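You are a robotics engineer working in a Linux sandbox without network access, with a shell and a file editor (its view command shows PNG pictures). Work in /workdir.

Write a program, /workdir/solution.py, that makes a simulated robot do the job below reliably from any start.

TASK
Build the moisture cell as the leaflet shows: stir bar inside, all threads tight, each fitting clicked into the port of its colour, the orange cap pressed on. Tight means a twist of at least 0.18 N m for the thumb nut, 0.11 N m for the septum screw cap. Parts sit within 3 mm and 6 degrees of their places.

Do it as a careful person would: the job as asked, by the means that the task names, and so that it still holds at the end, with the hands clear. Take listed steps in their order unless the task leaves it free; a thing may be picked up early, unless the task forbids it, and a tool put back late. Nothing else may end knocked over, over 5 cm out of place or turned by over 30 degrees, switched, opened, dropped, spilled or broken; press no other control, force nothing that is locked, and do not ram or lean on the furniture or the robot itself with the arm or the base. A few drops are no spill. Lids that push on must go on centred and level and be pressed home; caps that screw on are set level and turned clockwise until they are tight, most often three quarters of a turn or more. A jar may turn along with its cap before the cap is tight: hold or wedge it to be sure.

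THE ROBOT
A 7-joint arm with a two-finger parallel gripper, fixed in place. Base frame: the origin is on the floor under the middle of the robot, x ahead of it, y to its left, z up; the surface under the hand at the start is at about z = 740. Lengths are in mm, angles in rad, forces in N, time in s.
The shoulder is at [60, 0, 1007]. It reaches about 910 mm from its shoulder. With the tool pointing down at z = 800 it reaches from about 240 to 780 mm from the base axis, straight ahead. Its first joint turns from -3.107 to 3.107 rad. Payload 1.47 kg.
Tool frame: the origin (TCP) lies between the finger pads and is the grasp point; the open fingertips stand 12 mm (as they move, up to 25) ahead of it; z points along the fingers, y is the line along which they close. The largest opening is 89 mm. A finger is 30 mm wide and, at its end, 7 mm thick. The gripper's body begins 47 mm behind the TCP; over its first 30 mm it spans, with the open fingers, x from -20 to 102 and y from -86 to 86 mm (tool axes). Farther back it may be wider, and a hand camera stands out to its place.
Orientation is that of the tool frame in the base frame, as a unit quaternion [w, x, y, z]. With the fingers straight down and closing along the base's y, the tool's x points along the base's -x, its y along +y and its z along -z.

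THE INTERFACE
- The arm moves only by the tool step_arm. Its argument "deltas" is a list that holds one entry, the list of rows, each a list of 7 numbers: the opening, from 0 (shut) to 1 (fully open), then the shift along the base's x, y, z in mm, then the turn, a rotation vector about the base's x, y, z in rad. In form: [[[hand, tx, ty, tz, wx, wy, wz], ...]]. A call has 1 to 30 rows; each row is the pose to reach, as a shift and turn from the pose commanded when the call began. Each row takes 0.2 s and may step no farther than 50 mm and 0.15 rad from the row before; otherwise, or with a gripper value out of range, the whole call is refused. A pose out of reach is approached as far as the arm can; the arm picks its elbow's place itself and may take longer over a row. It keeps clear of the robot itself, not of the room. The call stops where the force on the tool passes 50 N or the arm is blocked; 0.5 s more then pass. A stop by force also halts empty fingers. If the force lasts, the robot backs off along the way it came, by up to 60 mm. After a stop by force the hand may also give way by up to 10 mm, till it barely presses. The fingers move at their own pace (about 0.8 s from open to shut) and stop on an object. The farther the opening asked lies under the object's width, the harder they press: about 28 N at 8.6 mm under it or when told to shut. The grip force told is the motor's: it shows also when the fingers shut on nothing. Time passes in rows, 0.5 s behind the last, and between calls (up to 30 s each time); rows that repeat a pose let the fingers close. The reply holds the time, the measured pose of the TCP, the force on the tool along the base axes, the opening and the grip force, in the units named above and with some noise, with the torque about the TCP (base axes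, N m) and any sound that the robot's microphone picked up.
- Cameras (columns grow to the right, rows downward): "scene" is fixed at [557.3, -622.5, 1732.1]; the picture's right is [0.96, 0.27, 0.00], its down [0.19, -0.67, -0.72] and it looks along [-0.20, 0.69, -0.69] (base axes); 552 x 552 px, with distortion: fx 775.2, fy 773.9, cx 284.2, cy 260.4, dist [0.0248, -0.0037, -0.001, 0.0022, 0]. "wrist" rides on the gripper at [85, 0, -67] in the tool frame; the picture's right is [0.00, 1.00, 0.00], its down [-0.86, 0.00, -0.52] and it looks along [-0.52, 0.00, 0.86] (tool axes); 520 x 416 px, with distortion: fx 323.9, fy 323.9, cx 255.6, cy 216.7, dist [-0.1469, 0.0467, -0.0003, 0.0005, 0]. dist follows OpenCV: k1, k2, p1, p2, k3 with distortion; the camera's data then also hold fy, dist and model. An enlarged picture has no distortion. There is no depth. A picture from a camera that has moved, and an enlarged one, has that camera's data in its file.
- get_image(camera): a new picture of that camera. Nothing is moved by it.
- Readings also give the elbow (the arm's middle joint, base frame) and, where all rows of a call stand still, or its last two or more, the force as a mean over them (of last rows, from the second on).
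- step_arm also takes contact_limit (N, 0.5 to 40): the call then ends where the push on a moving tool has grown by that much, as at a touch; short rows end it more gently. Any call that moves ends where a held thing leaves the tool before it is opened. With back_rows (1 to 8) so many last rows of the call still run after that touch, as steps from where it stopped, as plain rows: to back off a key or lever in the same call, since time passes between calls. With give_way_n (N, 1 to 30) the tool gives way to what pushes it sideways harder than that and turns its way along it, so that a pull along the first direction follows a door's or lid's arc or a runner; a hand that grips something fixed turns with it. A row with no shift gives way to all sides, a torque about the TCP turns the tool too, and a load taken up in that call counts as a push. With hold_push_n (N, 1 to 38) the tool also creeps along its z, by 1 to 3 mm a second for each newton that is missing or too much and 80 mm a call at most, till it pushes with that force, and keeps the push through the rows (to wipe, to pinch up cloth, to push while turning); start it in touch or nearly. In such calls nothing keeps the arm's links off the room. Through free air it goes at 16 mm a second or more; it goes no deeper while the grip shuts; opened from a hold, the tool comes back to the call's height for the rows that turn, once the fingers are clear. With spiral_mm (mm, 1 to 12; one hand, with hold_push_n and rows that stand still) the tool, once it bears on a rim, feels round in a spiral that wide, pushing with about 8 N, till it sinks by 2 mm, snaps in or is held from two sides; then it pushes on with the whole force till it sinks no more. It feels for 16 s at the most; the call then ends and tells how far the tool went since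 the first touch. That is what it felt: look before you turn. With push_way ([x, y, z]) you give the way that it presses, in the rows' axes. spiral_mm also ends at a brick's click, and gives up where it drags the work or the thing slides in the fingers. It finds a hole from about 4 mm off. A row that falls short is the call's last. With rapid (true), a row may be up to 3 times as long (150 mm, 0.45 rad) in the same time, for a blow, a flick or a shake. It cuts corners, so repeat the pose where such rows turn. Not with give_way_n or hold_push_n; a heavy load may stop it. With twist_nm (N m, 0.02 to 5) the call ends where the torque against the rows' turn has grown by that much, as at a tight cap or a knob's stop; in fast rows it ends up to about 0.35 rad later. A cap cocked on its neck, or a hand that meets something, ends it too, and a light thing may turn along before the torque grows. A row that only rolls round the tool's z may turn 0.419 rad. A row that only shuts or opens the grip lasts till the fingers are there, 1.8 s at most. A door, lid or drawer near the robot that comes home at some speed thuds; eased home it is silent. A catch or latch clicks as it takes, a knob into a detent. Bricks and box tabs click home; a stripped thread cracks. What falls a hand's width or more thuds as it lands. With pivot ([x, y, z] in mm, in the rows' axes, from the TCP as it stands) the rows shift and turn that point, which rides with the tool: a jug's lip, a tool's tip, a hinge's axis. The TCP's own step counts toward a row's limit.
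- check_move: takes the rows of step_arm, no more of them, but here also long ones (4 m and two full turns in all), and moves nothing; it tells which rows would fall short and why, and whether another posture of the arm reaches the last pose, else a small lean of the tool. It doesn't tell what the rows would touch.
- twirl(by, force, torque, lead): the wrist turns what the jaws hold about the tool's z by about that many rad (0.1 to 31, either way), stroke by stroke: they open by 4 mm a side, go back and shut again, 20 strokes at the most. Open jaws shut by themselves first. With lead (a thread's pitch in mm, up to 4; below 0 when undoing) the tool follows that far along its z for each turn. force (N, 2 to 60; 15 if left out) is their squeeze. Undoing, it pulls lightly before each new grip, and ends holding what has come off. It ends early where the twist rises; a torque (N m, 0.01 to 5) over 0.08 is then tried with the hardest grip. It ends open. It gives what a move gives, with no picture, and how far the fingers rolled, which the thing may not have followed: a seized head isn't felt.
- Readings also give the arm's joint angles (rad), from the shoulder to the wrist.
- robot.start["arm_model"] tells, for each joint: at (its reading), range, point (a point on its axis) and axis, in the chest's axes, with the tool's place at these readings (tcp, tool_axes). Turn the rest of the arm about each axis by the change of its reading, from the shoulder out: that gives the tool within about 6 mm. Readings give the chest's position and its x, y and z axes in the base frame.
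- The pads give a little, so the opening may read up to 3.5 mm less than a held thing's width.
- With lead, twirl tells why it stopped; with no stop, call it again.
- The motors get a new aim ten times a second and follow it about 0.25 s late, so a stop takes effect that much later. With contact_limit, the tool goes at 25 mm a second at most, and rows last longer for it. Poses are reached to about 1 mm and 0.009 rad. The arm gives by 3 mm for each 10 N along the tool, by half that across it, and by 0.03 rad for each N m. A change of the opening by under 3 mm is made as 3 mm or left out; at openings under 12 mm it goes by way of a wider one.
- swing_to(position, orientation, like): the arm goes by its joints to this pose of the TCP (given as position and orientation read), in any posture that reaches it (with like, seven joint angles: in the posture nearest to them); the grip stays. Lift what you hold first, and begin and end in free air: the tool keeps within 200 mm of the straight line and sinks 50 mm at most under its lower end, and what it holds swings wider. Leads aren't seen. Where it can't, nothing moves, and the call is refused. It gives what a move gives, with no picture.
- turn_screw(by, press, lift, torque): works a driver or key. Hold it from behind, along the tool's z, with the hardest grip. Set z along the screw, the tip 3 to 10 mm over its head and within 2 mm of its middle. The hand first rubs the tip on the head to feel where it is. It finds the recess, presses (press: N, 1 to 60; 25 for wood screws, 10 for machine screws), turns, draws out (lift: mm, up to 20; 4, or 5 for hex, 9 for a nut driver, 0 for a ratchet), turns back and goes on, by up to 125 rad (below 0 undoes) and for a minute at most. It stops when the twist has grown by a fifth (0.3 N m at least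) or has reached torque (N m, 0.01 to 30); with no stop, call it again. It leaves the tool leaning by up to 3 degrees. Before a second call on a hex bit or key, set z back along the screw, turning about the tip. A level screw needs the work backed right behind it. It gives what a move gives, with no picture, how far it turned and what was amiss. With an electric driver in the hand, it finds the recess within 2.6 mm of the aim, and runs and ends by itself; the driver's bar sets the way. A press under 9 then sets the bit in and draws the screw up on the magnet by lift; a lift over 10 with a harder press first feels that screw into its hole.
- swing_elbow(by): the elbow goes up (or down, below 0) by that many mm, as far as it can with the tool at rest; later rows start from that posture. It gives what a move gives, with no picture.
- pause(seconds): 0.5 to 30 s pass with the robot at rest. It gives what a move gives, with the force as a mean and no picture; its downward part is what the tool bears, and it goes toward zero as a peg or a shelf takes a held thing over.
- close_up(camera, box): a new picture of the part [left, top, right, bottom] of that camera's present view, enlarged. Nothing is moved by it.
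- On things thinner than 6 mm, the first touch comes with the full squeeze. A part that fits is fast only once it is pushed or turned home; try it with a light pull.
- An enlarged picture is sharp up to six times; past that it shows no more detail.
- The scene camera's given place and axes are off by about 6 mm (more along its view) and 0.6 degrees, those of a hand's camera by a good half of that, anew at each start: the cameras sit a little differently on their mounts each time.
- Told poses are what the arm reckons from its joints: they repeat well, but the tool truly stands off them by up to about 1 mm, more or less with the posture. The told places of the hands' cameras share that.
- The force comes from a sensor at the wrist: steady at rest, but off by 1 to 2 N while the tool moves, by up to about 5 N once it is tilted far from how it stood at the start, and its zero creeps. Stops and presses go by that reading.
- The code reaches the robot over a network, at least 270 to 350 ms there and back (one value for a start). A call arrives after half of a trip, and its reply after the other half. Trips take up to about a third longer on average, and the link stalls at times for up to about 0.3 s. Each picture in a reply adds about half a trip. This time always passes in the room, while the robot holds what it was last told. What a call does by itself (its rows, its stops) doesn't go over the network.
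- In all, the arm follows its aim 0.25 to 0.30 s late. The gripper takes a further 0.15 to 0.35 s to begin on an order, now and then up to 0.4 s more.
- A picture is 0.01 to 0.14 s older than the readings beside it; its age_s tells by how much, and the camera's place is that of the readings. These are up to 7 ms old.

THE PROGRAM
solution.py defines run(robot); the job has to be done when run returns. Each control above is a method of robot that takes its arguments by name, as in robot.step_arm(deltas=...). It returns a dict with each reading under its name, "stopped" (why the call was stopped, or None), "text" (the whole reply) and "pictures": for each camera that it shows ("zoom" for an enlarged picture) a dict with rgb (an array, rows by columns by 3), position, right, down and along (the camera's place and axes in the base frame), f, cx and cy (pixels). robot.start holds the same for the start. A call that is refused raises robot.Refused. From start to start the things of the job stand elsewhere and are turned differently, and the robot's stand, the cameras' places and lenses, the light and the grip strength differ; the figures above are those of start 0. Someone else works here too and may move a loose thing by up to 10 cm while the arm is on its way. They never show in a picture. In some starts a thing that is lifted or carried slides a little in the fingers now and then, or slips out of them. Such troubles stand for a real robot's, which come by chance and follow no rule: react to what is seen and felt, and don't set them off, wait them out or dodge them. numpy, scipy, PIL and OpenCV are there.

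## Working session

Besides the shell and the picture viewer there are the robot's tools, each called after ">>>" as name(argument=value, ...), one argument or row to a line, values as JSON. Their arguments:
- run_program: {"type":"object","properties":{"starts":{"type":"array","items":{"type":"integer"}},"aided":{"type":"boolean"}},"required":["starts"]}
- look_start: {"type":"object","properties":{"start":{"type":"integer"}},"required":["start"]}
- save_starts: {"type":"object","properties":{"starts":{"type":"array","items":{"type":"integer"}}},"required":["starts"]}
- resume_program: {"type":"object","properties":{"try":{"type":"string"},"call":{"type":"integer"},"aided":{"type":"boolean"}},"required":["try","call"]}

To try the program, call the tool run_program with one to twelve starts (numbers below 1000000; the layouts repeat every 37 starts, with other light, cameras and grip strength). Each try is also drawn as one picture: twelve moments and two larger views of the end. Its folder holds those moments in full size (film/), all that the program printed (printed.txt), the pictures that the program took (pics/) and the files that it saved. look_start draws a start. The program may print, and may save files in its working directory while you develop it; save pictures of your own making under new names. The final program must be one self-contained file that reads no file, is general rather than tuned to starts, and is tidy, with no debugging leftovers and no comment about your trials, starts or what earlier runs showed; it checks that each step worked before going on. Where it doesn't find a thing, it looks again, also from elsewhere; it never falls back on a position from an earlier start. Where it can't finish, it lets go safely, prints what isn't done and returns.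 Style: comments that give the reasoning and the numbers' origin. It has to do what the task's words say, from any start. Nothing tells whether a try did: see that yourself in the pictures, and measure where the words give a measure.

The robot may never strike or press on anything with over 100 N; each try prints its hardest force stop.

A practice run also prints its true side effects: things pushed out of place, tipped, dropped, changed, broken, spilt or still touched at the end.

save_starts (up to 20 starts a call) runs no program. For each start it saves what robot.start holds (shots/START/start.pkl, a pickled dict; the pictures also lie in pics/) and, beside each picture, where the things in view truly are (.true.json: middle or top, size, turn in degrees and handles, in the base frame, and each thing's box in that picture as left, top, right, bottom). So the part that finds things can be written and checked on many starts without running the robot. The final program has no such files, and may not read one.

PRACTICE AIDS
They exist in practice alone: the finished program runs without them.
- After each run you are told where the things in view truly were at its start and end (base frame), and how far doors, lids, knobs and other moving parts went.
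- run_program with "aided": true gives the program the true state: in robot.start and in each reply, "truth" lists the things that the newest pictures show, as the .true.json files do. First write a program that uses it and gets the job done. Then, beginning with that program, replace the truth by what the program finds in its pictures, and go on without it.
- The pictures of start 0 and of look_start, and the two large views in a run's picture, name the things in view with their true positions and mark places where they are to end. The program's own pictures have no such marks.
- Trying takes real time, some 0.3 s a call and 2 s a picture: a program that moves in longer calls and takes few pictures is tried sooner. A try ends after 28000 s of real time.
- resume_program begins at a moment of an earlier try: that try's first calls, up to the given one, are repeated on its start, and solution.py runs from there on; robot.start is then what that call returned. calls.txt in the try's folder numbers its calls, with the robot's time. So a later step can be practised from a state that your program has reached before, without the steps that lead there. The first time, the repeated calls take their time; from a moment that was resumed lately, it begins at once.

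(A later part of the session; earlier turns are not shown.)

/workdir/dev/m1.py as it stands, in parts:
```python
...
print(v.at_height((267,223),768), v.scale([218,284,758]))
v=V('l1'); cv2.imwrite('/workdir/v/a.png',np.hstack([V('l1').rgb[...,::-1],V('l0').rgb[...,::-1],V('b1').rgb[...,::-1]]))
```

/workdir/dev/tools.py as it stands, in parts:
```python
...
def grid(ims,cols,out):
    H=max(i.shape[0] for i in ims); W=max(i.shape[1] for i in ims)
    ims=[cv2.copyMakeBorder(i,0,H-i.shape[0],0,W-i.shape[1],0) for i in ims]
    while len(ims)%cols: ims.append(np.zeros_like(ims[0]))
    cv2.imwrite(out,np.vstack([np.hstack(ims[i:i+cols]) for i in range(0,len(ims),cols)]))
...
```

>>> run_program(
  starts=[308,309,310,311,312,313,314,32,33,34,35,36],
)

```text
start 308: the program ran to its end; ended at 1311 s after 517 calls; force stops 0; side effects: none; picture: runs/037_start308/film.png
truly, at the start (base frame, mm): glass cell middle [197.0, 627.0, 776.0], turned 9.0 degrees; cell stir bar middle [368.0, 514.0, 744.0], turned -114.0 degrees; seal ring middle [519.0, 703.0, 746.0], turned 122.0 degrees; cell lid middle [396.0, 297.0, 754.0], turned -51.0 degrees; septum middle [517.0, 470.0, 748.0], turned 59.0 degrees; sieve cartridge middle [654.0, 288.0, 769.0], turned 141.0 degrees; thumb nut middle [254.0, 380.0, 748.0], turned -161.0 degrees; thumb nut middle [434.0, 162.0, 748.0], turned -32.0 degrees; septum screw cap middle [208.0, 428.0, 750.0], turned 147.0 degrees; platinum electrode middle [723.0, 331.0, 798.0], turned -49.0 degrees; dosing tip middle [789.0, 256.0, 795.0], turned -49.0 degrees; drain tube middle [756.0, 293.0, 795.0], turned -49.0 degrees; port stopper middle [552.0, 226.0, 748.0], turned -136.0 degrees; drying tube middle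 [771.0, 68.0, 750.0], turned -81.0 degrees; drying tube cap middle [657.0, -26.0, 753.0], turned 103.0 degrees; septum stand middle [271.0, 497.0, 747.0], turned -45.0 degrees
truly, at the end (base frame, mm): glass cell middle [516.0, 374.0, 811.0], turned -17.0 degrees; seal ring middle [516.0, 375.0, 844.0], turned 39.0 degrees; cell lid middle [516.0, 374.0, 864.0], turned -45.0 degrees; septum middle [516.0, 374.0, 879.0], turned 56.0 degrees; thumb nut middle [574.0, 342.0, 868.0], turned 162.0 degrees; thumb nut middle [484.0, 433.0, 868.0], turned -27.0 degrees; septum screw cap middle [516.0, 374.0, 880.0], turned 114.0 degrees; platinum electrode middle [503.0, 399.0, 862.0], turned -118.0 degrees; dosing tip middle [540.0, 361.0, 859.0], turned 37.0 degrees; drain tube middle [488.0, 370.0, 859.0], turned -26.0 degrees; port stopper middle [511.0, 346.0, 877.0], turned -37.0 degrees; drying tube middle [535.0, 394.0, 885.0], turned 135.0 degrees; drying tube cap middle [535.0, 394.0, 922.0], turned 144.0 degrees; sieve stand middle [523.0, 134.0, 753.0], turned -52.0 degrees; septum stand middle [271.0, 497.0, 747.0], turned -45.0 degrees; electrode holder stand middle [756.0, 293.0, 772.0], turned -48.0 degrees
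The moisture cell is built.

start 309: the program ran to its end; ended at 1208 s after 458 calls; force stops 0; side effects: none; picture: runs/037_start309/film.png
truly, at the start (base frame, mm): glass cell middle [322.0, 501.0, 776.0], turned -5.0 degrees; cell stir bar middle [34.0, 530.0, 744.0], turned -22.0 degrees; seal ring middle [269.0, 646.0, 746.0], turned 97.0 degrees; cell lid middle [245.0, 311.0, 754.0], turned -52.0 degrees; septum middle [435.0, 446.0, 748.0], turned -41.0 degrees; sieve cartridge middle [344.0, 175.0, 769.0], turned 134.0 degrees; thumb nut middle [384.0, 214.0, 748.0], turned 87.0 degrees; thumb nut middle [-60.0, 545.0, 748.0], turned -47.0 degrees; septum screw cap middle [184.0, 422.0, 750.0], turned -79.0 degrees; platinum electrode middle [569.0, 232.0, 798.0], turned -48.0 degrees; dosing tip middle [635.0, 158.0, 795.0], turned -48.0 degrees; drain tube middle [602.0, 195.0, 795.0], turned -48.0 degrees; port stopper middle [617.0, 277.0, 748.0], turned -172.0 degrees; drying tube middle [609.0, 46.0, 750.0], turned 22.0 degrees; drying tube cap middle [473.0, 415.0, 753.0], turned 153.0 degrees; septum stand middle [129.0, 497.0, 747.0], turned -45.0 degrees
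truly, at the end (base frame, mm): glass cell middle [373.0, 373.0, 811.0], turned 21.0 degrees; cell stir bar middle [379.0, 368.0, 783.0], turned -122.0 degrees; seal ring middle [372.0, 373.0, 844.0], turned 157.0 degrees; cell lid middle [374.0, 374.0, 864.0], turned -45.0 degrees; septum middle [374.0, 374.0, 879.0], turned -43.0 degrees; thumb nut middle [433.0, 342.0, 868.0], turned 106.0 degrees; thumb nut middle [342.0, 433.0, 868.0], turned 13.0 degrees; septum screw cap middle [374.0, 374.0, 880.0], turned 28.0 degrees; platinum electrode middle [361.0, 399.0, 862.0], turned 10.0 degrees; dosing tip middle [399.0, 362.0, 859.0], turned -148.0 degrees; drain tube middle [346.0, 370.0, 859.0], turned 99.0 degrees; port stopper middle [370.0, 347.0, 878.0], turned -76.0 degrees; drying tube middle [394.0, 394.0, 885.0], turned 74.0 degrees; drying tube cap middle [394.0, 394.0, 922.0], turned -161.0 degrees; moisture cell leaflet middle [631.0, 503.0, 873.0], turned -44.0 degrees; septum stand middle [129.0, 497.0, 747.0], turned -45.0 degrees
The moisture cell is built.

start 310: the program ran to its end; ended at 1313 s after 526 calls; force stops 0; side effects: none; picture: runs/037_start310/film.png
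truly, at the start (base frame, mm): glass cell middle [58.0, 523.0, 776.0], turned -67.0 degrees; cell stir bar middle [364.0, 476.0, 744.0], turned 90.0 degrees; seal ring middle [215.0, 659.0, 746.0], turned 180.0 degrees; cell lid middle [359.0, 176.0, 754.0], turned 107.0 degrees; septum middle [89.0, 433.0, 748.0], turned -131.0 degrees; sieve cartridge middle [444.0, 90.0, 769.0], turned -70.0 degrees; thumb nut middle [526.0, 362.0, 748.0], turned 58.0 degrees; thumb nut middle [416.0, 487.0, 748.0], turned -111.0 degrees; septum screw cap middle [244.0, 318.0, 750.0], turned -148.0 degrees; platinum electrode middle [674.0, 192.0, 798.0], turned -27.0 degrees; dosing tip middle [763.0, 146.0, 795.0], turned -27.0 degrees; drain tube middle [719.0, 169.0, 795.0], turned -27.0 degrees; port stopper middle [618.0, -27.0, 748.0], turned 46.0 degrees; drying tube middle [718.0, 32.0, 751.0], turned -6.0 degrees; drying tube cap middle [716.0, -67.0, 753.0], turned -58.0 degrees; sieve stand middle [455.0, 45.0, 753.0], turned -45.0 degrees
truly, at the end (base frame, mm): glass cell middle [444.0, 303.0, 811.0], turned -143.0 degrees; cell lid middle [445.0, 303.0, 864.0], turned -45.0 degrees; septum middle [445.0, 303.0, 879.0], turned 55.0 degrees; thumb nut middle [503.0, 272.0, 868.0], turned -27.0 degrees; thumb nut middle [413.0, 362.0, 868.0], turned 120.0 degrees; septum screw cap middle [445.0, 303.0, 880.0], turned 171.0 degrees; platinum electrode middle [432.0, 328.0, 862.0], turned 127.0 degrees; dosing tip middle [470.0, 290.0, 859.0], turned 48.0 degrees; drain tube middle [417.0, 299.0, 859.0], turned 119.0 degrees; port stopper middle [441.0, 275.0, 877.0], turned -120.0 degrees; drying tube middle [465.0, 323.0, 885.0], turned 18.0 degrees; drying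 tube cap middle [465.0, 323.0, 922.0], turned -146.0 degrees; moisture cell leaflet middle [672.0, 468.0, 873.0], turned -49.0 degrees; sieve stand middle [455.0, 45.0, 753.0], turned -45.0 degrees; septum stand middle [200.0, 426.0, 747.0], turned -45.0 degrees; electrode holder stand middle [718.0, 169.0, 772.0], turned -27.0 degrees
Trying again: the arm stopped on its way (the held thing left the tool; the commanded pose is now the measured one).
Trying again: the arm stopped on its way (the held thing left the tool; the commanded pose is now the measured one).
The moisture cell is built.

start 311: the program ran to its end; ended at 1145 s after 445 calls; force stops 0; side effects: none; picture: runs/037_start311/film.png
truly, at the start (base frame, mm): glass cell middle [342.0, 596.0, 776.0], turned -71.0 degrees; cell stir bar middle [286.0, 503.0, 744.0], turned 146.0 degrees; seal ring middle [201.0, 697.0, 746.0], turned -30.0 degrees; cell lid middle [328.0, 265.0, 754.0], turned 48.0 degrees; septum middle [317.0, 453.0, 748.0], turned 136.0 degrees; sieve cartridge middle [434.0, 212.0, 769.0], turned -27.0 degrees; thumb nut middle [521.0, 238.0, 748.0], turned -44.0 degrees; thumb nut middle [83.0, 542.0, 748.0], turned 103.0 degrees; septum screw cap middle [242.0, 306.0, 750.0], turned -105.0 degrees; platinum electrode middle [618.0, 250.0, 798.0], turned -44.0 degrees; dosing tip middle [689.0, 181.0, 795.0], turned -44.0 degrees; drain tube middle [654.0, 216.0, 795.0], turned -44.0 degrees; port stopper middle [686.0, 58.0, 748.0], turned -70.0 degrees; drying tube middle [654.0, 137.0, 750.0], turned 101.0 degrees; drying tube cap middle [600.0, 1.0, 753.0], turned 164.0 degrees; sieve stand middle [455.0, 115.0, 753.0], turned -45.0 degrees
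truly, at the end (base frame, mm): glass cell middle [445.0, 374.0, 811.0], turned -103.0 degrees; seal ring middle [445.0, 374.0, 844.0], turned 153.0 degrees; cell lid middle [445.0, 373.0, 864.0], turned -45.0 degrees; septum middle [445.0, 373.0, 879.0], turned -36.0 degrees; thumb nut middle [413.0, 433.0, 868.0], turned -114.0 degrees; thumb nut middle [503.0, 342.0, 868.0], turned 22.0 degrees; septum screw cap middle [445.0, 373.0, 880.0], turned -97.0 degrees; platinum electrode middle [432.0, 398.0, 862.0], turned 168.0 degrees; dosing tip middle [470.0, 361.0, 859.0], turned 2.0 degrees; drain tube middle [417.0, 369.0, 859.0], turned -87.0 degrees; port stopper middle [441.0, 346.0, 878.0], turned -76.0 degrees; drying tube middle [465.0, 393.0, 885.0], turned 23.0 degrees; drying tube cap middle [465.0, 393.0, 922.0], turned -157.0 degrees; sieve stand middle [455.0, 115.0, 753.0], turned -45.0 degrees; septum stand middle [200.0, 497.0, 747.0], turned -45.0 degrees; electrode holder stand middle [653.0, 215.0, 772.0], turned -44.0 degrees
The moisture cell is built.

start 312: the program ran to its end; ended at 1356 s after 534 calls; force stops 0; side effects: none; picture: runs/037_start312/film.png
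truly, at the start (base frame, mm): glass cell middle [176.0, 798.0, 776.0], turned 55.0 degrees; cell stir bar middle [47.0, 551.0, 744.0], turned -55.0 degrees; seal ring middle [87.0, 700.0, 746.0], turned -15.0 degrees; cell lid middle [273.0, 390.0, 754.0], turned 139.0 degrees; septum middle [371.0, 557.0, 748.0], turned 98.0 degrees; sieve cartridge middle [410.0, 153.0, 748.0], turned -59.0 degrees; thumb nut middle [380.0, 249.0, 748.0], turned -28.0 degrees; thumb nut middle [306.0, 729.0, 748.0], turned 143.0 degrees; septum screw cap middle [301.0, 526.0, 750.0], turned -40.0 degrees; platinum electrode middle [639.0, 365.0, 798.0], turned -42.0 degrees; dosing tip middle [713.0, 298.0, 795.0], turned -42.0 degrees; drain tube middle [676.0, 332.0, 795.0], turned -42.0 degrees; port stopper middle [544.0, 344.0, 748.0], turned 160.0 degrees; drying tube middle [609.0, 469.0, 750.0], turned 70.0 degrees; drying tube cap middle [467.0, 306.0, 753.0], turned -54.0 degrees; sieve stand middle [453.0, 206.0, 753.0], turned -59.0 degrees
truly, at the end (base frame, mm): glass cell middle [444.0, 444.0, 811.0], turned -81.0 degrees; seal ring middle [444.0, 445.0, 844.0], turned -62.0 degrees; cell lid middle [445.0, 445.0, 864.0], turned -45.0 degrees; septum middle [445.0, 445.0, 879.0], turned -25.0 degrees; thumb nut middle [503.0, 413.0, 868.0], turned 125.0 degrees; thumb nut middle [413.0, 503.0, 868.0], turned -80.0 degrees; septum screw cap middle [445.0, 445.0, 880.0], turned 75.0 degrees; platinum electrode middle [432.0, 470.0, 862.0], turned -117.0 degrees; dosing tip middle [469.0, 432.0, 859.0], turned 21.0 degrees; drain tube middle [417.0, 440.0, 859.0], turned -84.0 degrees; port stopper middle [440.0, 417.0, 877.0], turned 161.0 degrees; drying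 tube middle [464.0, 464.0, 885.0], turned -33.0 degrees; drying tube cap middle [464.0, 464.0, 922.0], turned -53.0 degrees; sieve stand middle [453.0, 206.0, 753.0], turned -59.0 degrees; septum stand middle [200.0, 568.0, 747.0], turned -45.0 degrees; electrode holder stand middle [676.0, 332.0, 772.0], turned -42.0 degrees
The moisture cell is built.

start 313: the program ran to its end; ended at 1544 s after 744 calls; force stops 0; side effects: none; picture: runs/037_start313/film.png
truly, at the start (base frame, mm): glass cell middle [208.0, 589.0, 776.0], turned 128.0 degrees; cell stir bar middle [104.0, 408.0, 744.0], turned -112.0 degrees; seal ring middle [-12.0, 649.0, 746.0], turned 19.0 degrees; cell lid middle [221.0, 305.0, 754.0], turned 167.0 degrees; septum middle [46.0, 430.0, 748.0], turned 92.0 degrees; sieve cartridge middle [399.0, 284.0, 769.0], turned 52.0 degrees; thumb nut middle [378.0, 218.0, 748.0], turned 78.0 degrees; thumb nut middle [154.0, 444.0, 748.0], turned 115.0 degrees; septum screw cap middle [201.0, 489.0, 750.0], turned -37.0 degrees; platinum electrode middle [516.0, 278.0, 798.0], turned -48.0 degrees; dosing tip middle [582.0, 203.0, 795.0], turned -48.0 degrees; drain tube middle [549.0, 240.0, 795.0], turned -48.0 degrees; port stopper middle [608.0, 134.0, 748.0], turned -158.0 degrees; drying tube middle [646.0, 289.0, 750.0], turned -72.0 degrees; drying tube cap middle [488.0, 49.0, 753.0], turned 45.0 degrees; septum stand middle [94.0, 532.0, 747.0], turned -45.0 degrees
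truly, at the end (base frame, mm): glass cell middle [339.0, 409.0, 811.0], turned 175.0 degrees; cell stir bar middle [341.0, 409.0, 783.0], turned -161.0 degrees; seal ring middle [452.0, 455.0, 746.0], turned -170.0 degrees; cell lid middle [221.0, 305.0, 754.0], turned 167.0 degrees; septum middle [46.0, 430.0, 748.0], turned 92.0 degrees; sieve cartridge middle [399.0, 284.0, 769.0], turned 52.0 degrees; thumb nut middle [378.0, 218.0, 748.0], turned 78.0 degrees; thumb nut middle [154.0, 444.0, 748.0], turned 115.0 degrees; septum screw cap middle [201.0, 489.0, 750.0], turned -37.0 degrees; platinum electrode middle [516.0, 278.0, 798.0], turned -48.0 degrees; dosing tip middle [582.0, 203.0, 795.0], turned -48.0 degrees; drain tube middle [549.0, 240.0, 795.0], turned -48.0 degrees; port stopper middle [608.0, 134.0, 748.0], turned -158.0 degrees; drying tube middle [646.0, 289.0, 750.0], turned -72.0 degrees; drying tube cap middle [488.0, 49.0, 753.0], turned 45.0 degrees; septum stand middle [94.0, 532.0, 747.0], turned -45.0 degrees
Trying again: the seal ring is not at its place.
Trying again: the fingers did not close on the seal ring.
Trying again: the seal ring could not be taken.
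Trying again: the fingers did not close on the seal ring.
Trying again: the seal ring could not be taken.
Trying again: the fingers did not close on the seal ring.
Stopped: the seal ring could not be taken. Not done: seal ring, lid, thumb nut, thumb nut, septum, septum screw cap, drying tube, sieve cartridge, orange cap, dosing tip, electrode, port stopper, drain tube.

start 314: the program ran to its end; ended at 1226 s after 456 calls; force stops 0; side effects: none; picture: runs/037_start314/film.png
truly, at the start (base frame, mm): glass cell middle [515.0, 130.0, 776.0], turned 61.0 degrees; cell stir bar middle [532.0, 279.0, 744.0], turned 177.0 degrees; seal ring middle [363.0, 282.0, 746.0], turned -96.0 degrees; cell lid middle [308.0, -110.0, 754.0], turned 114.0 degrees; septum middle [383.0, 12.0, 748.0], turned 27.0 degrees; sieve cartridge middle [286.0, -257.0, 748.0], turned -7.0 degrees; thumb nut middle [594.0, -26.0, 748.0], turned 89.0 degrees; thumb nut middle [563.0, 38.0, 748.0], turned -124.0 degrees; septum screw cap middle [613.0, 151.0, 750.0], turned 22.0 degrees; platinum electrode middle [490.0, -319.0, 798.0], turned -86.0 degrees; dosing tip middle [497.0, -419.0, 795.0], turned -86.0 degrees; drain tube middle [494.0, -369.0, 795.0], turned -86.0 degrees; port stopper middle [580.0, -453.0, 748.0], turned 173.0 degrees; drying tube middle [563.0, -287.0, 750.0], turned -75.0 degrees; drying tube cap middle [424.0, -550.0, 753.0], turned 62.0 degrees; septum stand middle [393.0, 110.0, 747.0], turned -90.0 degrees
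truly, at the end (base frame, mm): glass cell middle [479.0, -150.0, 811.0], turned -152.0 degrees; cell lid middle [478.0, -150.0, 864.0], turned -90.0 degrees; septum middle [477.0, -150.0, 879.0], turned 158.0 degrees; thumb nut middle [498.0, -86.0, 868.0], turned -16.0 degrees; thumb nut middle [498.0, -214.0, 868.0], turned 173.0 degrees; septum screw cap middle [478.0, -150.0, 880.0], turned -111.0 degrees; platinum electrode middle [486.0, -123.0, 862.0], turned 87.0 degrees; dosing tip middle [487.0, -176.0, 859.0], turned -79.0 degrees; drain tube middle [455.0, -133.0, 859.0], turned -168.0 degrees; port stopper middle [455.0, -166.0, 877.0], turned -121.0 degrees; drying tube middle [506.0, -150.0, 885.0], turned 49.0 degrees; drying tube cap middle [506.0, -150.0, 922.0], turned 85.0 degrees; electrode holder stand middle [493.0, -369.0, 772.0], turned -86.0 degrees; moisture cell leaflet middle [765.0, -114.0, 873.0], turned -98.0 degrees; sieve stand middle [286.0, -324.0, 753.0], turned -96.0 degrees; septum stand middle [393.0, 110.0, 747.0], turned -90.0 degrees
The moisture cell is built.

start 32: the program ran to its end; ended at 1258 s after 486 calls; force stops 0; side effects: none; picture: runs/037_start32/film.png
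truly, at the start (base frame, mm): glass cell middle [415.0, 687.0, 776.0], turned 159.0 degrees; cell stir bar middle [276.0, 659.0, 744.0], turned -113.0 degrees; seal ring middle [207.0, 785.0, 746.0], turned 115.0 degrees; cell lid middle [304.0, 356.0, 754.0], turned 143.0 degrees; septum middle [65.0, 609.0, 748.0], turned 4.0 degrees; sieve cartridge middle [525.0, 60.0, 769.0], turned -67.0 degrees; thumb nut middle [334.0, 587.0, 748.0], turned -61.0 degrees; thumb nut middle [317.0, 509.0, 748.0], turned 7.0 degrees; septum screw cap middle [101.0, 527.0, 750.0], turned -106.0 degrees; platinum electrode middle [615.0, 333.0, 798.0], turned -50.0 degrees; dosing tip middle [679.0, 256.0, 795.0], turned -50.0 degrees; drain tube middle [647.0, 294.0, 795.0], turned -50.0 degrees; port stopper middle [425.0, 254.0, 748.0], turned -100.0 degrees; drying tube middle [684.0, 387.0, 750.0], turned 88.0 degrees; drying tube cap middle [782.0, 280.0, 753.0], turned 124.0 degrees; sieve stand middle [455.0, 186.0, 753.0], turned -45.0 degrees
truly, at the end (base frame, mm): glass cell middle [444.0, 443.0, 811.0], turned -15.0 degrees; seal ring middle [444.0, 443.0, 844.0], turned 91.0 degrees; cell lid middle [445.0, 444.0, 864.0], turned -45.0 degrees; thumb nut middle [503.0, 413.0, 868.0], turned -90.0 degrees; thumb nut middle [413.0, 503.0, 868.0], turned -116.0 degrees; septum screw cap middle [445.0, 444.0, 880.0], turned -135.0 degrees; platinum electrode middle [432.0, 469.0, 862.0], turned 102.0 degrees; dosing tip middle [470.0, 432.0, 859.0], turned -58.0 degrees; drain tube middle [417.0, 440.0, 859.0], turned -161.0 degrees; port stopper middle [440.0, 417.0, 878.0], turned -106.0 degrees; drying tube middle [464.0, 464.0, 886.0], turned -59.0 degrees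; drying tube cap middle [464.0, 464.0, 922.0], turned 35.0 degrees; electrode holder stand middle [646.0, 293.0, 772.0], turned -51.0 degrees; sieve stand middle [455.0, 186.0, 753.0], turned -45.0 degrees; septum stand middle [200.0, 568.0, 747.0], turned -45.0 degrees; moisture cell leaflet middle [717.0, 579.0, 873.0], turned -40.0 degrees
Trying again: the fingers did not close on the orange cap.
The moisture cell is built.

start 33: the program ran to its end; ended at 575 s after 156 calls; force stops 0; side effects: none; picture: runs/037_start33/film.png
truly, at the start (base frame, mm): glass cell middle [343.0, 542.0, 776.0], turned 43.0 degrees; cell stir bar middle [118.0, 489.0, 744.0], turned -69.0 degrees; seal ring middle [316.0, 760.0, 746.0], turned -30.0 degrees; cell lid middle [315.0, 324.0, 754.0], turned -40.0 degrees; septum middle [396.0, 184.0, 748.0], turned -144.0 degrees; sieve cartridge middle [608.0, 307.0, 769.0], turned -141.0 degrees; thumb nut middle [285.0, 627.0, 748.0], turned 68.0 degrees; thumb nut middle [103.0, 624.0, 748.0], turned 7.0 degrees; septum screw cap middle [428.0, 606.0, 750.0], turned -34.0 degrees; platinum electrode middle [665.0, 376.0, 798.0], turned -47.0 degrees; dosing tip middle [732.0, 302.0, 795.0], turned -47.0 degrees; drain tube middle [699.0, 339.0, 795.0], turned -47.0 degrees; port stopper middle [657.0, 60.0, 748.0], turned -62.0 degrees; drying tube middle [514.0, 295.0, 750.0], turned 31.0 degrees; drying tube cap middle [465.0, 241.0, 753.0], turned -136.0 degrees; sieve stand middle [490.0, 151.0, 753.0], turned -45.0 degrees
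truly, at the end (base frame, mm): glass cell middle [480.0, 409.0, 811.0], turned 18.0 degrees; cell stir bar middle [488.0, 411.0, 783.0], turned -143.0 degrees; seal ring middle [355.0, 829.0, 746.0], turned -27.0 degrees; cell lid middle [315.0, 324.0, 754.0], turned -40.0 degrees; septum middle [396.0, 184.0, 748.0], turned -144.0 degrees; sieve cartridge middle [608.0, 307.0, 769.0], turned -141.0 degrees; thumb nut middle [285.0, 627.0, 748.0], turned 68.0 degrees; thumb nut middle [103.0, 624.0, 748.0], turned 7.0 degrees; septum screw cap middle [428.0, 606.0, 750.0], turned -34.0 degrees; platinum electrode middle [665.0, 376.0, 798.0], turned -47.0 degrees; dosing tip middle [732.0, 302.0, 795.0], turned -47.0 degrees; drain tube middle [699.0, 339.0, 795.0], turned -47.0 degrees; drying tube middle [514.0, 295.0, 750.0], turned 31.0 degrees; drying tube cap middle [465.0, 241.0, 753.0], turned -136.0 degrees; sieve stand middle [490.0, 151.0, 753.0], turned -45.0 degrees; electrode holder stand middle [699.0, 339.0, 772.0], turned -47.0 degrees
Trying again: the fingers can not get at the seal ring.
Trying again: the fingers can not get at the seal ring.
Trying again: the fingers can not get at the seal ring.
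Trying again: the fingers can not get at the seal ring.
Trying again: the fingers can not get at the seal ring.
Trying again: the fingers can not get at the seal ring.
Stopped: the fingers can not get at the seal ring. Not done: seal ring, lid, thumb nut, thumb nut, septum, septum screw cap, drying tube, sieve cartridge, orange cap, dosing tip, electrode, port stopper, drain tube.

start 34: the program ran to its end; ended at 1417 s after 560 calls; force stops 0; side effects: none; picture: runs/037_start34/film.png
truly, at the start (base frame, mm): glass cell middle [328.0, 559.0, 776.0], turned -161.0 degrees; cell stir bar middle [425.0, 533.0, 744.0], turned 113.0 degrees; seal ring middle [143.0, 739.0, 746.0], turned 40.0 degrees; cell lid middle [393.0, 224.0, 754.0], turned -130.0 degrees; septum middle [172.0, 418.0, 748.0], turned -104.0 degrees; sieve cartridge middle [665.0, 179.0, 769.0], turned 157.0 degrees; thumb nut middle [281.0, 433.0, 748.0], turned -71.0 degrees; thumb nut middle [43.0, 477.0, 748.0], turned -7.0 degrees; septum screw cap middle [177.0, 641.0, 750.0], turned 104.0 degrees; platinum electrode middle [615.0, 333.0, 798.0], turned -38.0 degrees; dosing tip middle [693.0, 270.0, 795.0], turned -38.0 degrees; drain tube middle [654.0, 301.0, 795.0], turned -38.0 degrees; port stopper middle [558.0, 253.0, 748.0], turned -135.0 degrees; drying tube middle [509.0, 1.0, 750.0], turned -65.0 degrees; drying tube cap middle [630.0, 20.0, 753.0], turned -43.0 degrees; electrode holder stand middle [654.0, 301.0, 772.0], turned -38.0 degrees
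truly, at the end (base frame, mm): glass cell middle [445.0, 374.0, 811.0], turned -178.0 degrees; cell stir bar middle [441.0, 378.0, 783.0], turned 95.0 degrees; seal ring middle [445.0, 374.0, 844.0], turned 161.0 degrees; cell lid middle [444.0, 374.0, 864.0], turned -45.0 degrees; septum middle [444.0, 374.0, 879.0], turned -122.0 degrees; thumb nut middle [503.0, 342.0, 868.0], turned -109.0 degrees; thumb nut middle [413.0, 433.0, 868.0], turned -58.0 degrees; septum screw cap middle [444.0, 374.0, 880.0], turned 65.0 degrees; platinum electrode middle [431.0, 399.0, 862.0], turned 102.0 degrees; dosing tip middle [469.0, 361.0, 859.0], turned -149.0 degrees; drain tube middle [416.0, 369.0, 859.0], turned -168.0 degrees; port stopper middle [439.0, 346.0, 877.0], turned -76.0 degrees; drying tube middle [464.0, 393.0, 885.0], turned 136.0 degrees; drying tube cap middle [464.0, 393.0, 922.0], turned 8.0 degrees; electrode holder stand middle [654.0, 301.0, 772.0], turned -39.0 degrees; septum stand middle [200.0, 497.0, 747.0], turned -45.0 degrees
Trying again: the fingers met something on their way to the glass cell.
The moisture cell is built.

start 35: the program ran to its end; ended at 1307 s after 506 calls; force stops 0; side effects: none; picture: runs/037_start35/film.png
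truly, at the start (base frame, mm): glass cell middle [399.0, 583.0, 776.0], turned -13.0 degrees; cell stir bar middle [116.0, 637.0, 744.0], turned -139.0 degrees; seal ring middle [258.0, 643.0, 746.0], turned -46.0 degrees; cell lid middle [347.0, 378.0, 754.0], turned -48.0 degrees; septum middle [170.0, 684.0, 748.0], turned 133.0 degrees; sieve cartridge middle [443.0, 274.0, 769.0], turned 107.0 degrees; thumb nut middle [528.0, 275.0, 748.0], turned -29.0 degrees; thumb nut middle [286.0, 767.0, 748.0], turned 79.0 degrees; septum screw cap middle [349.0, 502.0, 750.0], turned -38.0 degrees; platinum electrode middle [643.0, 298.0, 798.0], turned -37.0 degrees; dosing tip middle [723.0, 238.0, 795.0], turned -37.0 degrees; drain tube middle [683.0, 268.0, 795.0], turned -37.0 degrees; port stopper middle [527.0, 490.0, 748.0], turned 32.0 degrees; drying tube middle [811.0, 208.0, 750.0], turned 57.0 degrees; drying tube cap middle [546.0, 89.0, 753.0], turned -77.0 degrees; septum stand middle [235.0, 532.0, 747.0], turned -45.0 degrees
truly, at the end (base frame, mm): glass cell middle [479.0, 410.0, 811.0], turned -19.0 degrees; seal ring middle [479.0, 410.0, 844.0], turned -78.0 degrees; cell lid middle [480.0, 409.0, 864.0], turned -45.0 degrees; thumb nut middle [539.0, 378.0, 868.0], turned -37.0 degrees; thumb nut middle [448.0, 468.0, 868.0], turned 41.0 degrees; septum screw cap middle [480.0, 409.0, 880.0], turned -54.0 degrees; platinum electrode middle [467.0, 434.0, 862.0], turned 121.0 degrees; dosing tip middle [505.0, 396.0, 859.0], turned 77.0 degrees; drain tube middle [453.0, 405.0, 859.0], turned -147.0 degrees; port stopper middle [476.0, 381.0, 877.0], turned -122.0 degrees; drying tube middle [500.0, 429.0, 885.0], turned -134.0 degrees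; drying tube cap middle [500.0, 429.0, 922.0], turned -44.0 degrees; moisture cell leaflet middle [633.0, 640.0, 873.0], turned -35.0 degrees; electrode holder stand middle [683.0, 268.0, 772.0], turned -37.0 degrees; sieve stand middle [490.0, 151.0, 753.0], turned -45.0 degrees; septum stand middle [235.0, 532.0, 747.0], turned -45.0 degrees
Trying again: the fingers did not close on the thumb nut.
The moisture cell is built.

start 36: the program ran to its end; ended at 1163 s after 451 calls; force stops 0; side effects: none; picture: runs/037_start36/film.png
truly, at the start (base frame, mm): glass cell middle [383.0, 493.0, 776.0], turned -60.0 degrees; cell stir bar middle [236.0, 362.0, 744.0], turned -119.0 degrees; seal ring middle [278.0, 611.0, 746.0], turned -107.0 degrees; cell lid middle [303.0, 306.0, 754.0], turned -128.0 degrees; septum middle [120.0, 491.0, 748.0], turned -91.0 degrees; sieve cartridge middle [708.0, 1.0, 769.0], turned 106.0 degrees; thumb nut middle [571.0, 439.0, 748.0], turned -6.0 degrees; thumb nut middle [393.0, 253.0, 748.0], turned 19.0 degrees; septum screw cap middle [135.0, 427.0, 750.0], turned 84.0 degrees; platinum electrode middle [665.0, 174.0, 798.0], turned -40.0 degrees; dosing tip middle [741.0, 109.0, 795.0], turned -40.0 degrees; drain tube middle [703.0, 142.0, 795.0], turned -40.0 degrees; port stopper middle [446.0, 47.0, 748.0], turned -65.0 degrees; drying tube middle [749.0, 223.0, 750.0], turned -146.0 degrees; drying tube cap middle [601.0, 223.0, 753.0], turned -54.0 degrees; sieve stand middle [490.0, 80.0, 753.0], turned -45.0 degrees
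truly, at the end (base frame, mm): glass cell middle [480.0, 339.0, 811.0], turned 95.0 degrees; seal ring middle [479.0, 339.0, 844.0], turned 92.0 degrees; cell lid middle [480.0, 339.0, 864.0], turned -45.0 degrees; thumb nut middle [448.0, 397.0, 868.0], turned 71.0 degrees; thumb nut middle [539.0, 307.0, 868.0], turned 103.0 degrees; septum screw cap middle [480.0, 339.0, 880.0], turned 20.0 degrees; platinum electrode middle [467.0, 364.0, 862.0], turned -77.0 degrees; dosing tip middle [505.0, 326.0, 859.0], turned 26.0 degrees; drain tube middle [452.0, 334.0, 859.0], turned 23.0 degrees; port stopper middle [476.0, 311.0, 877.0], turned -88.0 degrees; drying tube middle [500.0, 358.0, 885.0], turned 126.0 degrees; drying tube cap middle [500.0, 358.0, 922.0], turned -24.0 degrees; sieve stand middle [490.0, 80.0, 753.0], turned -45.0 degrees; septum stand middle [235.0, 462.0, 747.0], turned -45.0 degrees; moisture cell leaflet middle [705.0, 554.0, 873.0], turned -50.0 degrees; stopper stand middle [621.0, 98.0, 754.0], turned -45.0 degrees
The moisture cell is built.
```

```bash
cd /workdir/runs; ls 037_start313 037_start313/pics | head -30; ls 037_start313/pics | wc -l; ls 037_start33/pics | tail -30 | tr '\n' ' '; head -5 037_start313/calls.txt | cut -c1-200
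```

```text
037_start313:
calls.txt
film
film.png
pics
printed.txt
solution.py

037_start313/pics:
000_scene.json
000_scene.png
000_wrist.json
000_wrist.png
004_wrist.json
004_wrist.png
007_wrist.json
007_wrist.png
011_wrist.json
011_wrist.png
015_wrist.json
015_wrist.png
019_zoom.json
019_zoom.png
021_zoom.json
021_zoom.png
025_zoom.json
025_zoom.png
029_zoom.json
029_zoom.png
031_zoom.json
448
127_zoom.json 127_zoom.png 129_zoom.json 129_zoom.png 143_wrist.json 143_wrist.png 146_zoom.json 146_zoom.png 148_zoom.json 148_zoom.png 151_zoom.json 151_zoom.png 164_wrist.json 164_wrist.png 167_zoom.json 167_zoom.png 169_zoom.json 169_zoom.png 173_zoom.json 173_zoom.png 176_zoom.json 176_zoom.png 179_zoom.json 179_zoom.png 182_zoom.json 182_zoom.png 185_zoom.json 185_zoom.png 188_zoom.json 188_zoom.png 1 1.7 s step_arm
2 5.9 s swing_to
3 6.3 s get_image
4 7.8 s step_arm
5 9.6 s swing_to
```

View /workdir/runs/037_start313/film.png

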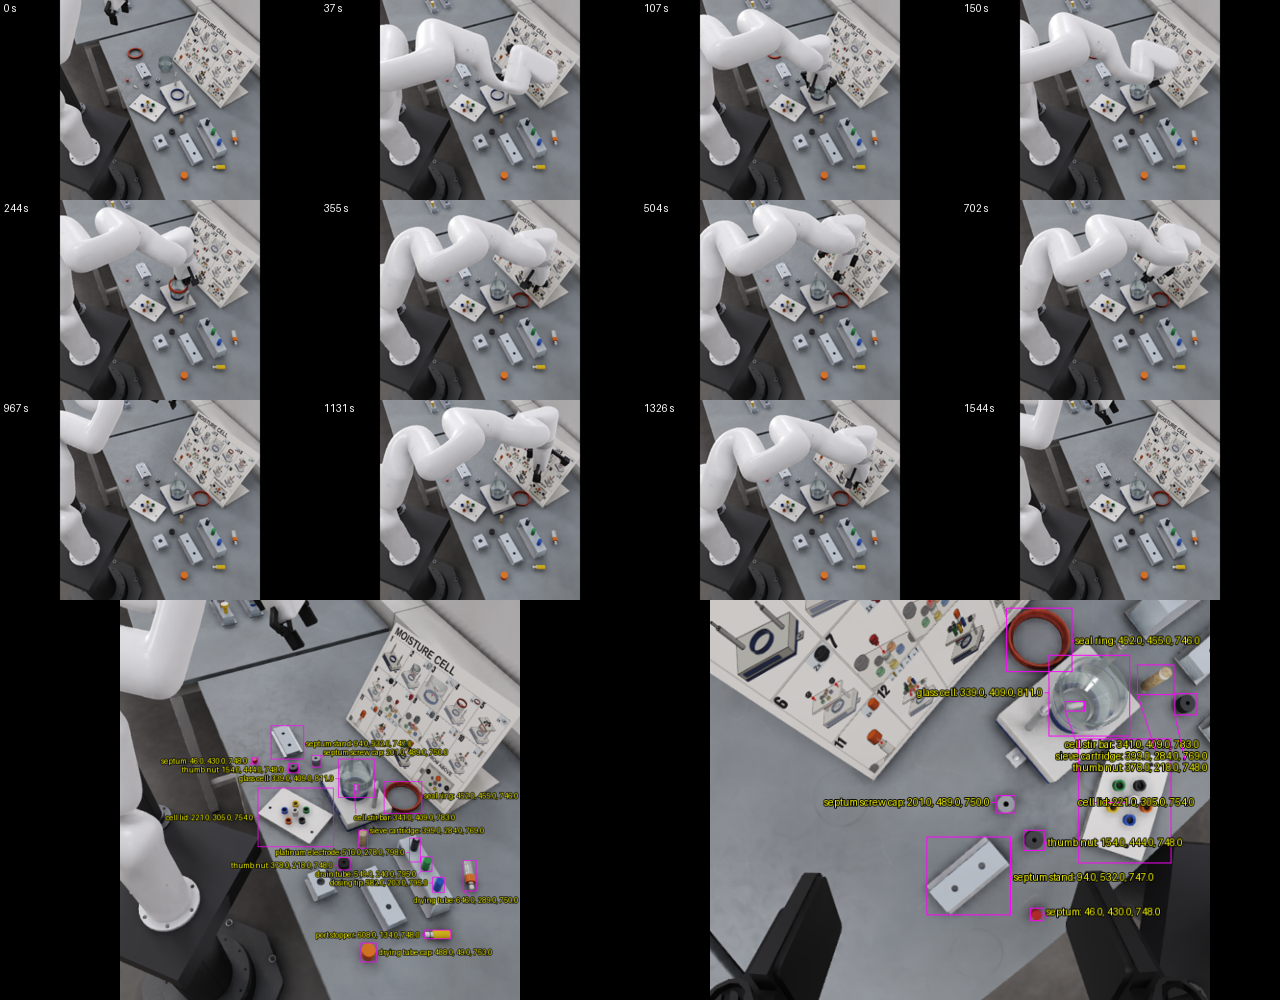

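View /workdir/runs/037_start33/film.png

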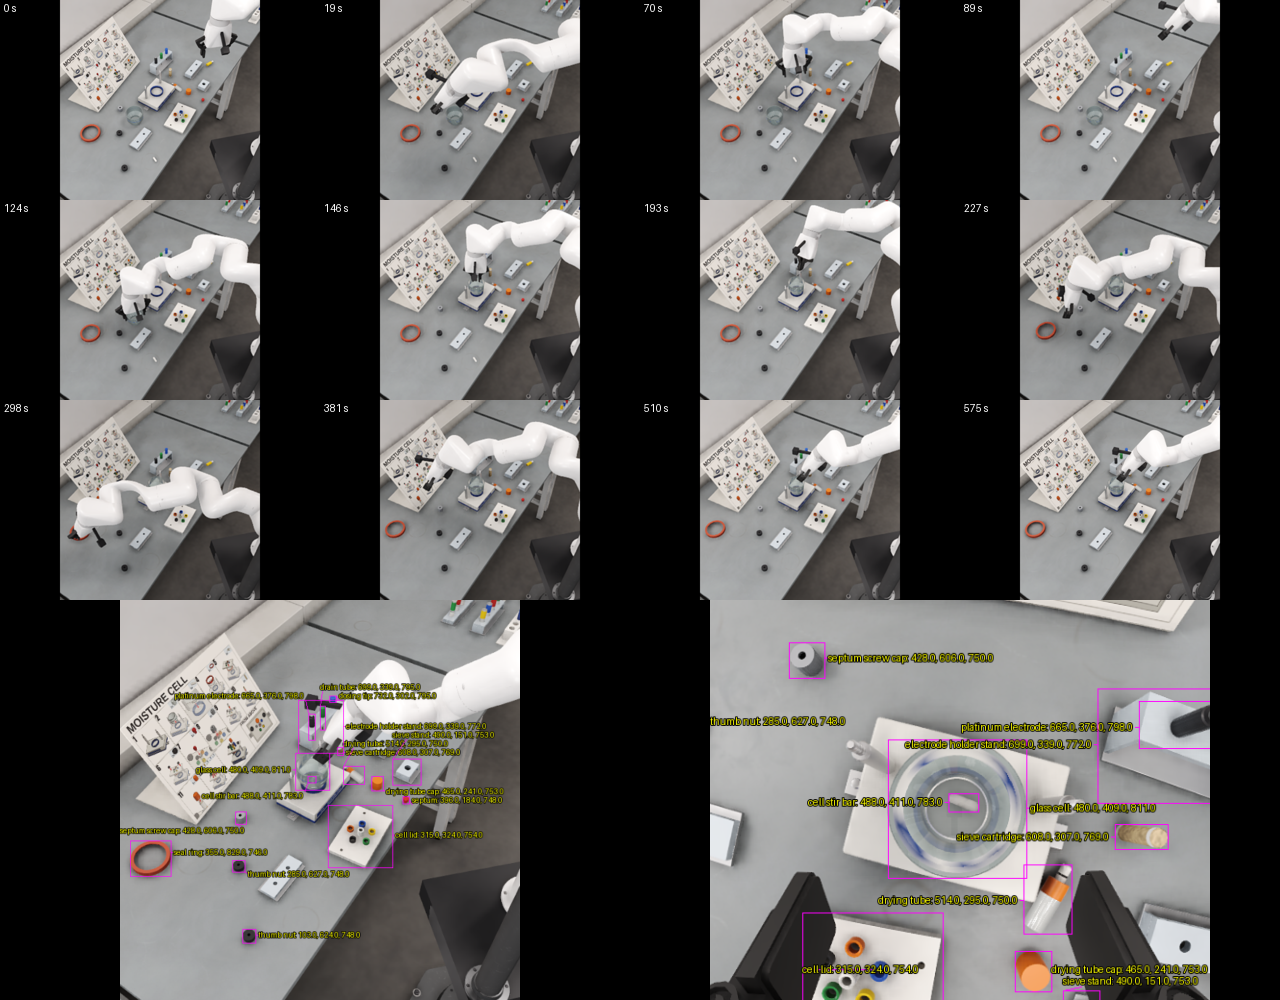

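```bash
cd /workdir/runs; awk '$2>205 && $2<420' 037_start313/calls.txt | awk '{printf "%s:%s:%s ",$1,$2,$4}'; echo; ls 037_start313/pics/*.png | xargs -n1 basename | sed 's/.png//' | head -70 | tr '\n' ' '; echo; cat 037_start313/pics/031_zoom.json | head -c 700; echo; awk '$2>200' 037_start33/calls.txt | awk '{printf "%s:%s:%s ",$1,$2,$4}'; ls 037_start33/pics/*.png | xargs -n1 basename | sed 's/.png//' | tr '\n' ' '; cat > /workdir/dev/pp.py <<'EOF'
import sys
from tools import *
d=sys.argv[1]; ims=[]
for n in sys.argv[2].split(','):
    f=glob.glob(f'/workdir/runs/{d}/pics/{int(n):03d}_*.png')[0]; im=cv2.imread(f); cv2.putText(im,n,(4,16),0,0.55,(0,0,255),2); ims.append(im)
grid(ims,min(3,len(ims)),sys.argv[3] if len(sys.argv)>3 else '/workdir/v/a.png')
EOF
```

```text
90:205.2:step_arm 91:206.4:step_arm 92:208.0:step_arm 93:209.3:step_arm 94:210.4:step_arm 95:211.8:step_arm 96:213.1:step_arm 97:214.4:step_arm 98:215.6:swing_to 99:216.9:step_arm 100:217.3:close_up 101:219.8:step_arm 102:220.9:step_arm 103:223.0:step_arm 104:224.3:step_arm 105:225.4:step_arm 106:226.7:step_arm 107:244.2:step_arm 108:245.6:step_arm 109:247.1:step_arm 110:248.4:step_arm 111:249.7:step_arm 112:251.0:step_arm 113:252.4:step_arm 114:253.6:swing_to 115:254.9:step_arm 116:255.3:close_up 117:257.9:step_arm 118:259.0:step_arm 119:260.1:step_arm 120:261.2:step_arm 121:263.3:step_arm 122:264.6:step_arm 123:265.7:step_arm 124:267.0:step_arm 125:284.5:step_arm 126:285.8:step_arm 127:287.4:step_arm 128:288.7:step_arm 129:289.8:step_arm 130:291.1:step_arm 131:292.8:step_arm 132:294.7:step_arm 133:295.9:step_arm 134:296.2:close_up 135:299.5:close_up 136:303.8:swing_to 137:304.1:close_up 138:306.8:swing_to 139:307.2:close_up 140:308.1:close_up 141:312.6:swing_to 142:312.9:close_up 143:316.3:swing_to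 144:316.6:close_up 145:319.6:step_arm 146:321.9:swing_to 147:322.3:get_image 148:324.2:step_arm 149:326.2:swing_to 150:327.9:swing_to 151:328.2:close_up 152:331.5:swing_to 153:331.8:close_up 154:335.1:swing_to 155:335.4:close_up 156:343.8:swing_to 157:344.1:close_up 158:346.9:step_arm 159:351.2:swing_to 160:355.2:swing_to 161:356.5:swing_to 162:356.8:close_up 163:358.7:step_arm 164:360.9:step_arm 165:365.2:swing_to 166:365.5:get_image 167:367.5:step_arm 168:369.9:swing_to 169:370.2:close_up 170:373.4:swing_to 171:373.8:close_up 172:377.0:swing_to 173:377.4:close_up 174:386.1:step_arm 175:390.3:swing_to 176:394.2:swing_to 177:395.4:swing_to 178:395.8:close_up 179:397.5:step_arm 180:399.8:step_arm 181:401.7:step_arm 182:403.4:step_arm 183:405.1:step_arm 184:407.2:step_arm 185:411.4:swing_to 186:411.7:get_image 187:413.6:step_arm 188:416.0:swing_to 189:416.4:close_up 190:419.6:swing_to 
000_scene 000_wrist 004_wrist 007_wrist 011_wrist 015_wrist 019_zoom 021_zoom 025_zoom 029_zoom 031_zoom 035_zoom 041_zoom 049_zoom 059_zoom 066_zoom 071_zoom 077_zoom 087_zoom 093_zoom 099_zoom 105_zoom 123_zoom 140_zoom 160_zoom 161_zoom 164_zoom 166_zoom 167_zoom 169_zoom 172_zoom 175_wrist 179_zoom 181_zoom 184_zoom 186_zoom 192_zoom 196_wrist 199_zoom 201_zoom 204_zoom 209_zoom 218_wrist 221_zoom 224_zoom 226_zoom 228_zoom 233_zoom 237_wrist 240_zoom 242_zoom 244_zoom 248_zoom 252_wrist 255_zoom 257_zoom 259_zoom 263_zoom 267_wrist 270_zoom 272_zoom 274_zoom 280_zoom 284_wrist 287_zoom 289_zoom 292_zoom 295_zoom 299_wrist 302_zoom 
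{"position": [252.4, 395.8, 1009.1], "right": [-0.2395, 0.9709, -0.0003], "down": [0.8774, 0.2165, 0.428], "along": [0.4157, 0.1023, -0.9038], "f": 500.5, "cx": 226.3, "cy": 189.8, "age_s": 0.035}
91:200.9:step_arm 92:203.2:step_arm 93:204.2:step_arm 94:206.0:step_arm 95:208.4:step_arm 96:210.7:step_arm 97:212.8:swing_to 98:213.1:get_image 99:215.0:step_arm 100:218.5:swing_to 101:218.8:close_up 102:223.0:swing_to 103:226.6:swing_to 104:226.9:close_up 105:230.7:swing_to 106:231.0:close_up 107:263.4:step_arm 108:267.4:swing_to 109:268.6:step_arm 110:269.7:step_arm 111:271.1:step_arm 112:273.3:step_arm 113:274.4:step_arm 114:275.6:step_arm 115:277.2:step_arm 116:279.5:step_arm 117:283.0:swing_to 118:283.3:get_image 119:285.1:step_arm 120:289.3:swing_to 121:289.6:close_up 122:293.4:swing_to 123:293.8:close_up 124:298.1:swing_to 125:298.4:close_up 126:319.1:step_arm 127:321.5:swing_to 128:323.3:step_arm 129:324.9:step_arm 130:328.0:step_arm 131:329.1:step_arm 132:330.1:step_arm 133:332.5:step_arm 134:335.2:step_arm 135:337.6:swing_to 136:337.9:get_image 137:339.7:step_arm 138:343.8:swing_to 139:344.1:close_up 140:348.0:swing_to 141:348.3:close_up 142:381.2:swing_to 143:383.3:swing_to 144:383.6:close_up 145:415.6:swing_to 146:415.9:close_up 147:447.1:swing_to 148:447.4:close_up 149:478.6:swing_to 150:479.0:close_up 151:510.2:swing_to 152:510.5:close_up 153:541.7:swing_to 154:542.0:close_up 155:573.2:step_arm 156:574.5:step_arm 000_scene 000_wrist 005_wrist 008_wrist 012_wrist 016_wrist 018_zoom 021_zoom 025_zoom 029_zoom 031_zoom 037_wrist 040_wrist 044_wrist 048_wrist 051_wrist 056_zoom 063_zoom 070_zoom 078_zoom 084_zoom 090_zoom 096_zoom 104_zoom 119_wrist 123_zoom 127_zoom 129_zoom 143_wrist 146_zoom 148_zoom 151_zoom 164_wrist 167_zoom 169_zoom 173_zoom 176_zoom 179_zoom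 182_zoom 185_zoom 188_zoom 
```

```bash
cd /workdir/dev; python pp.py 037_start313 93,99,105,123,140,160,161,179,192; python pp.py 037_start33 104,119,123,127,129,143,146,151,164 /workdir/v/b.png
```

```text
(no output)
```

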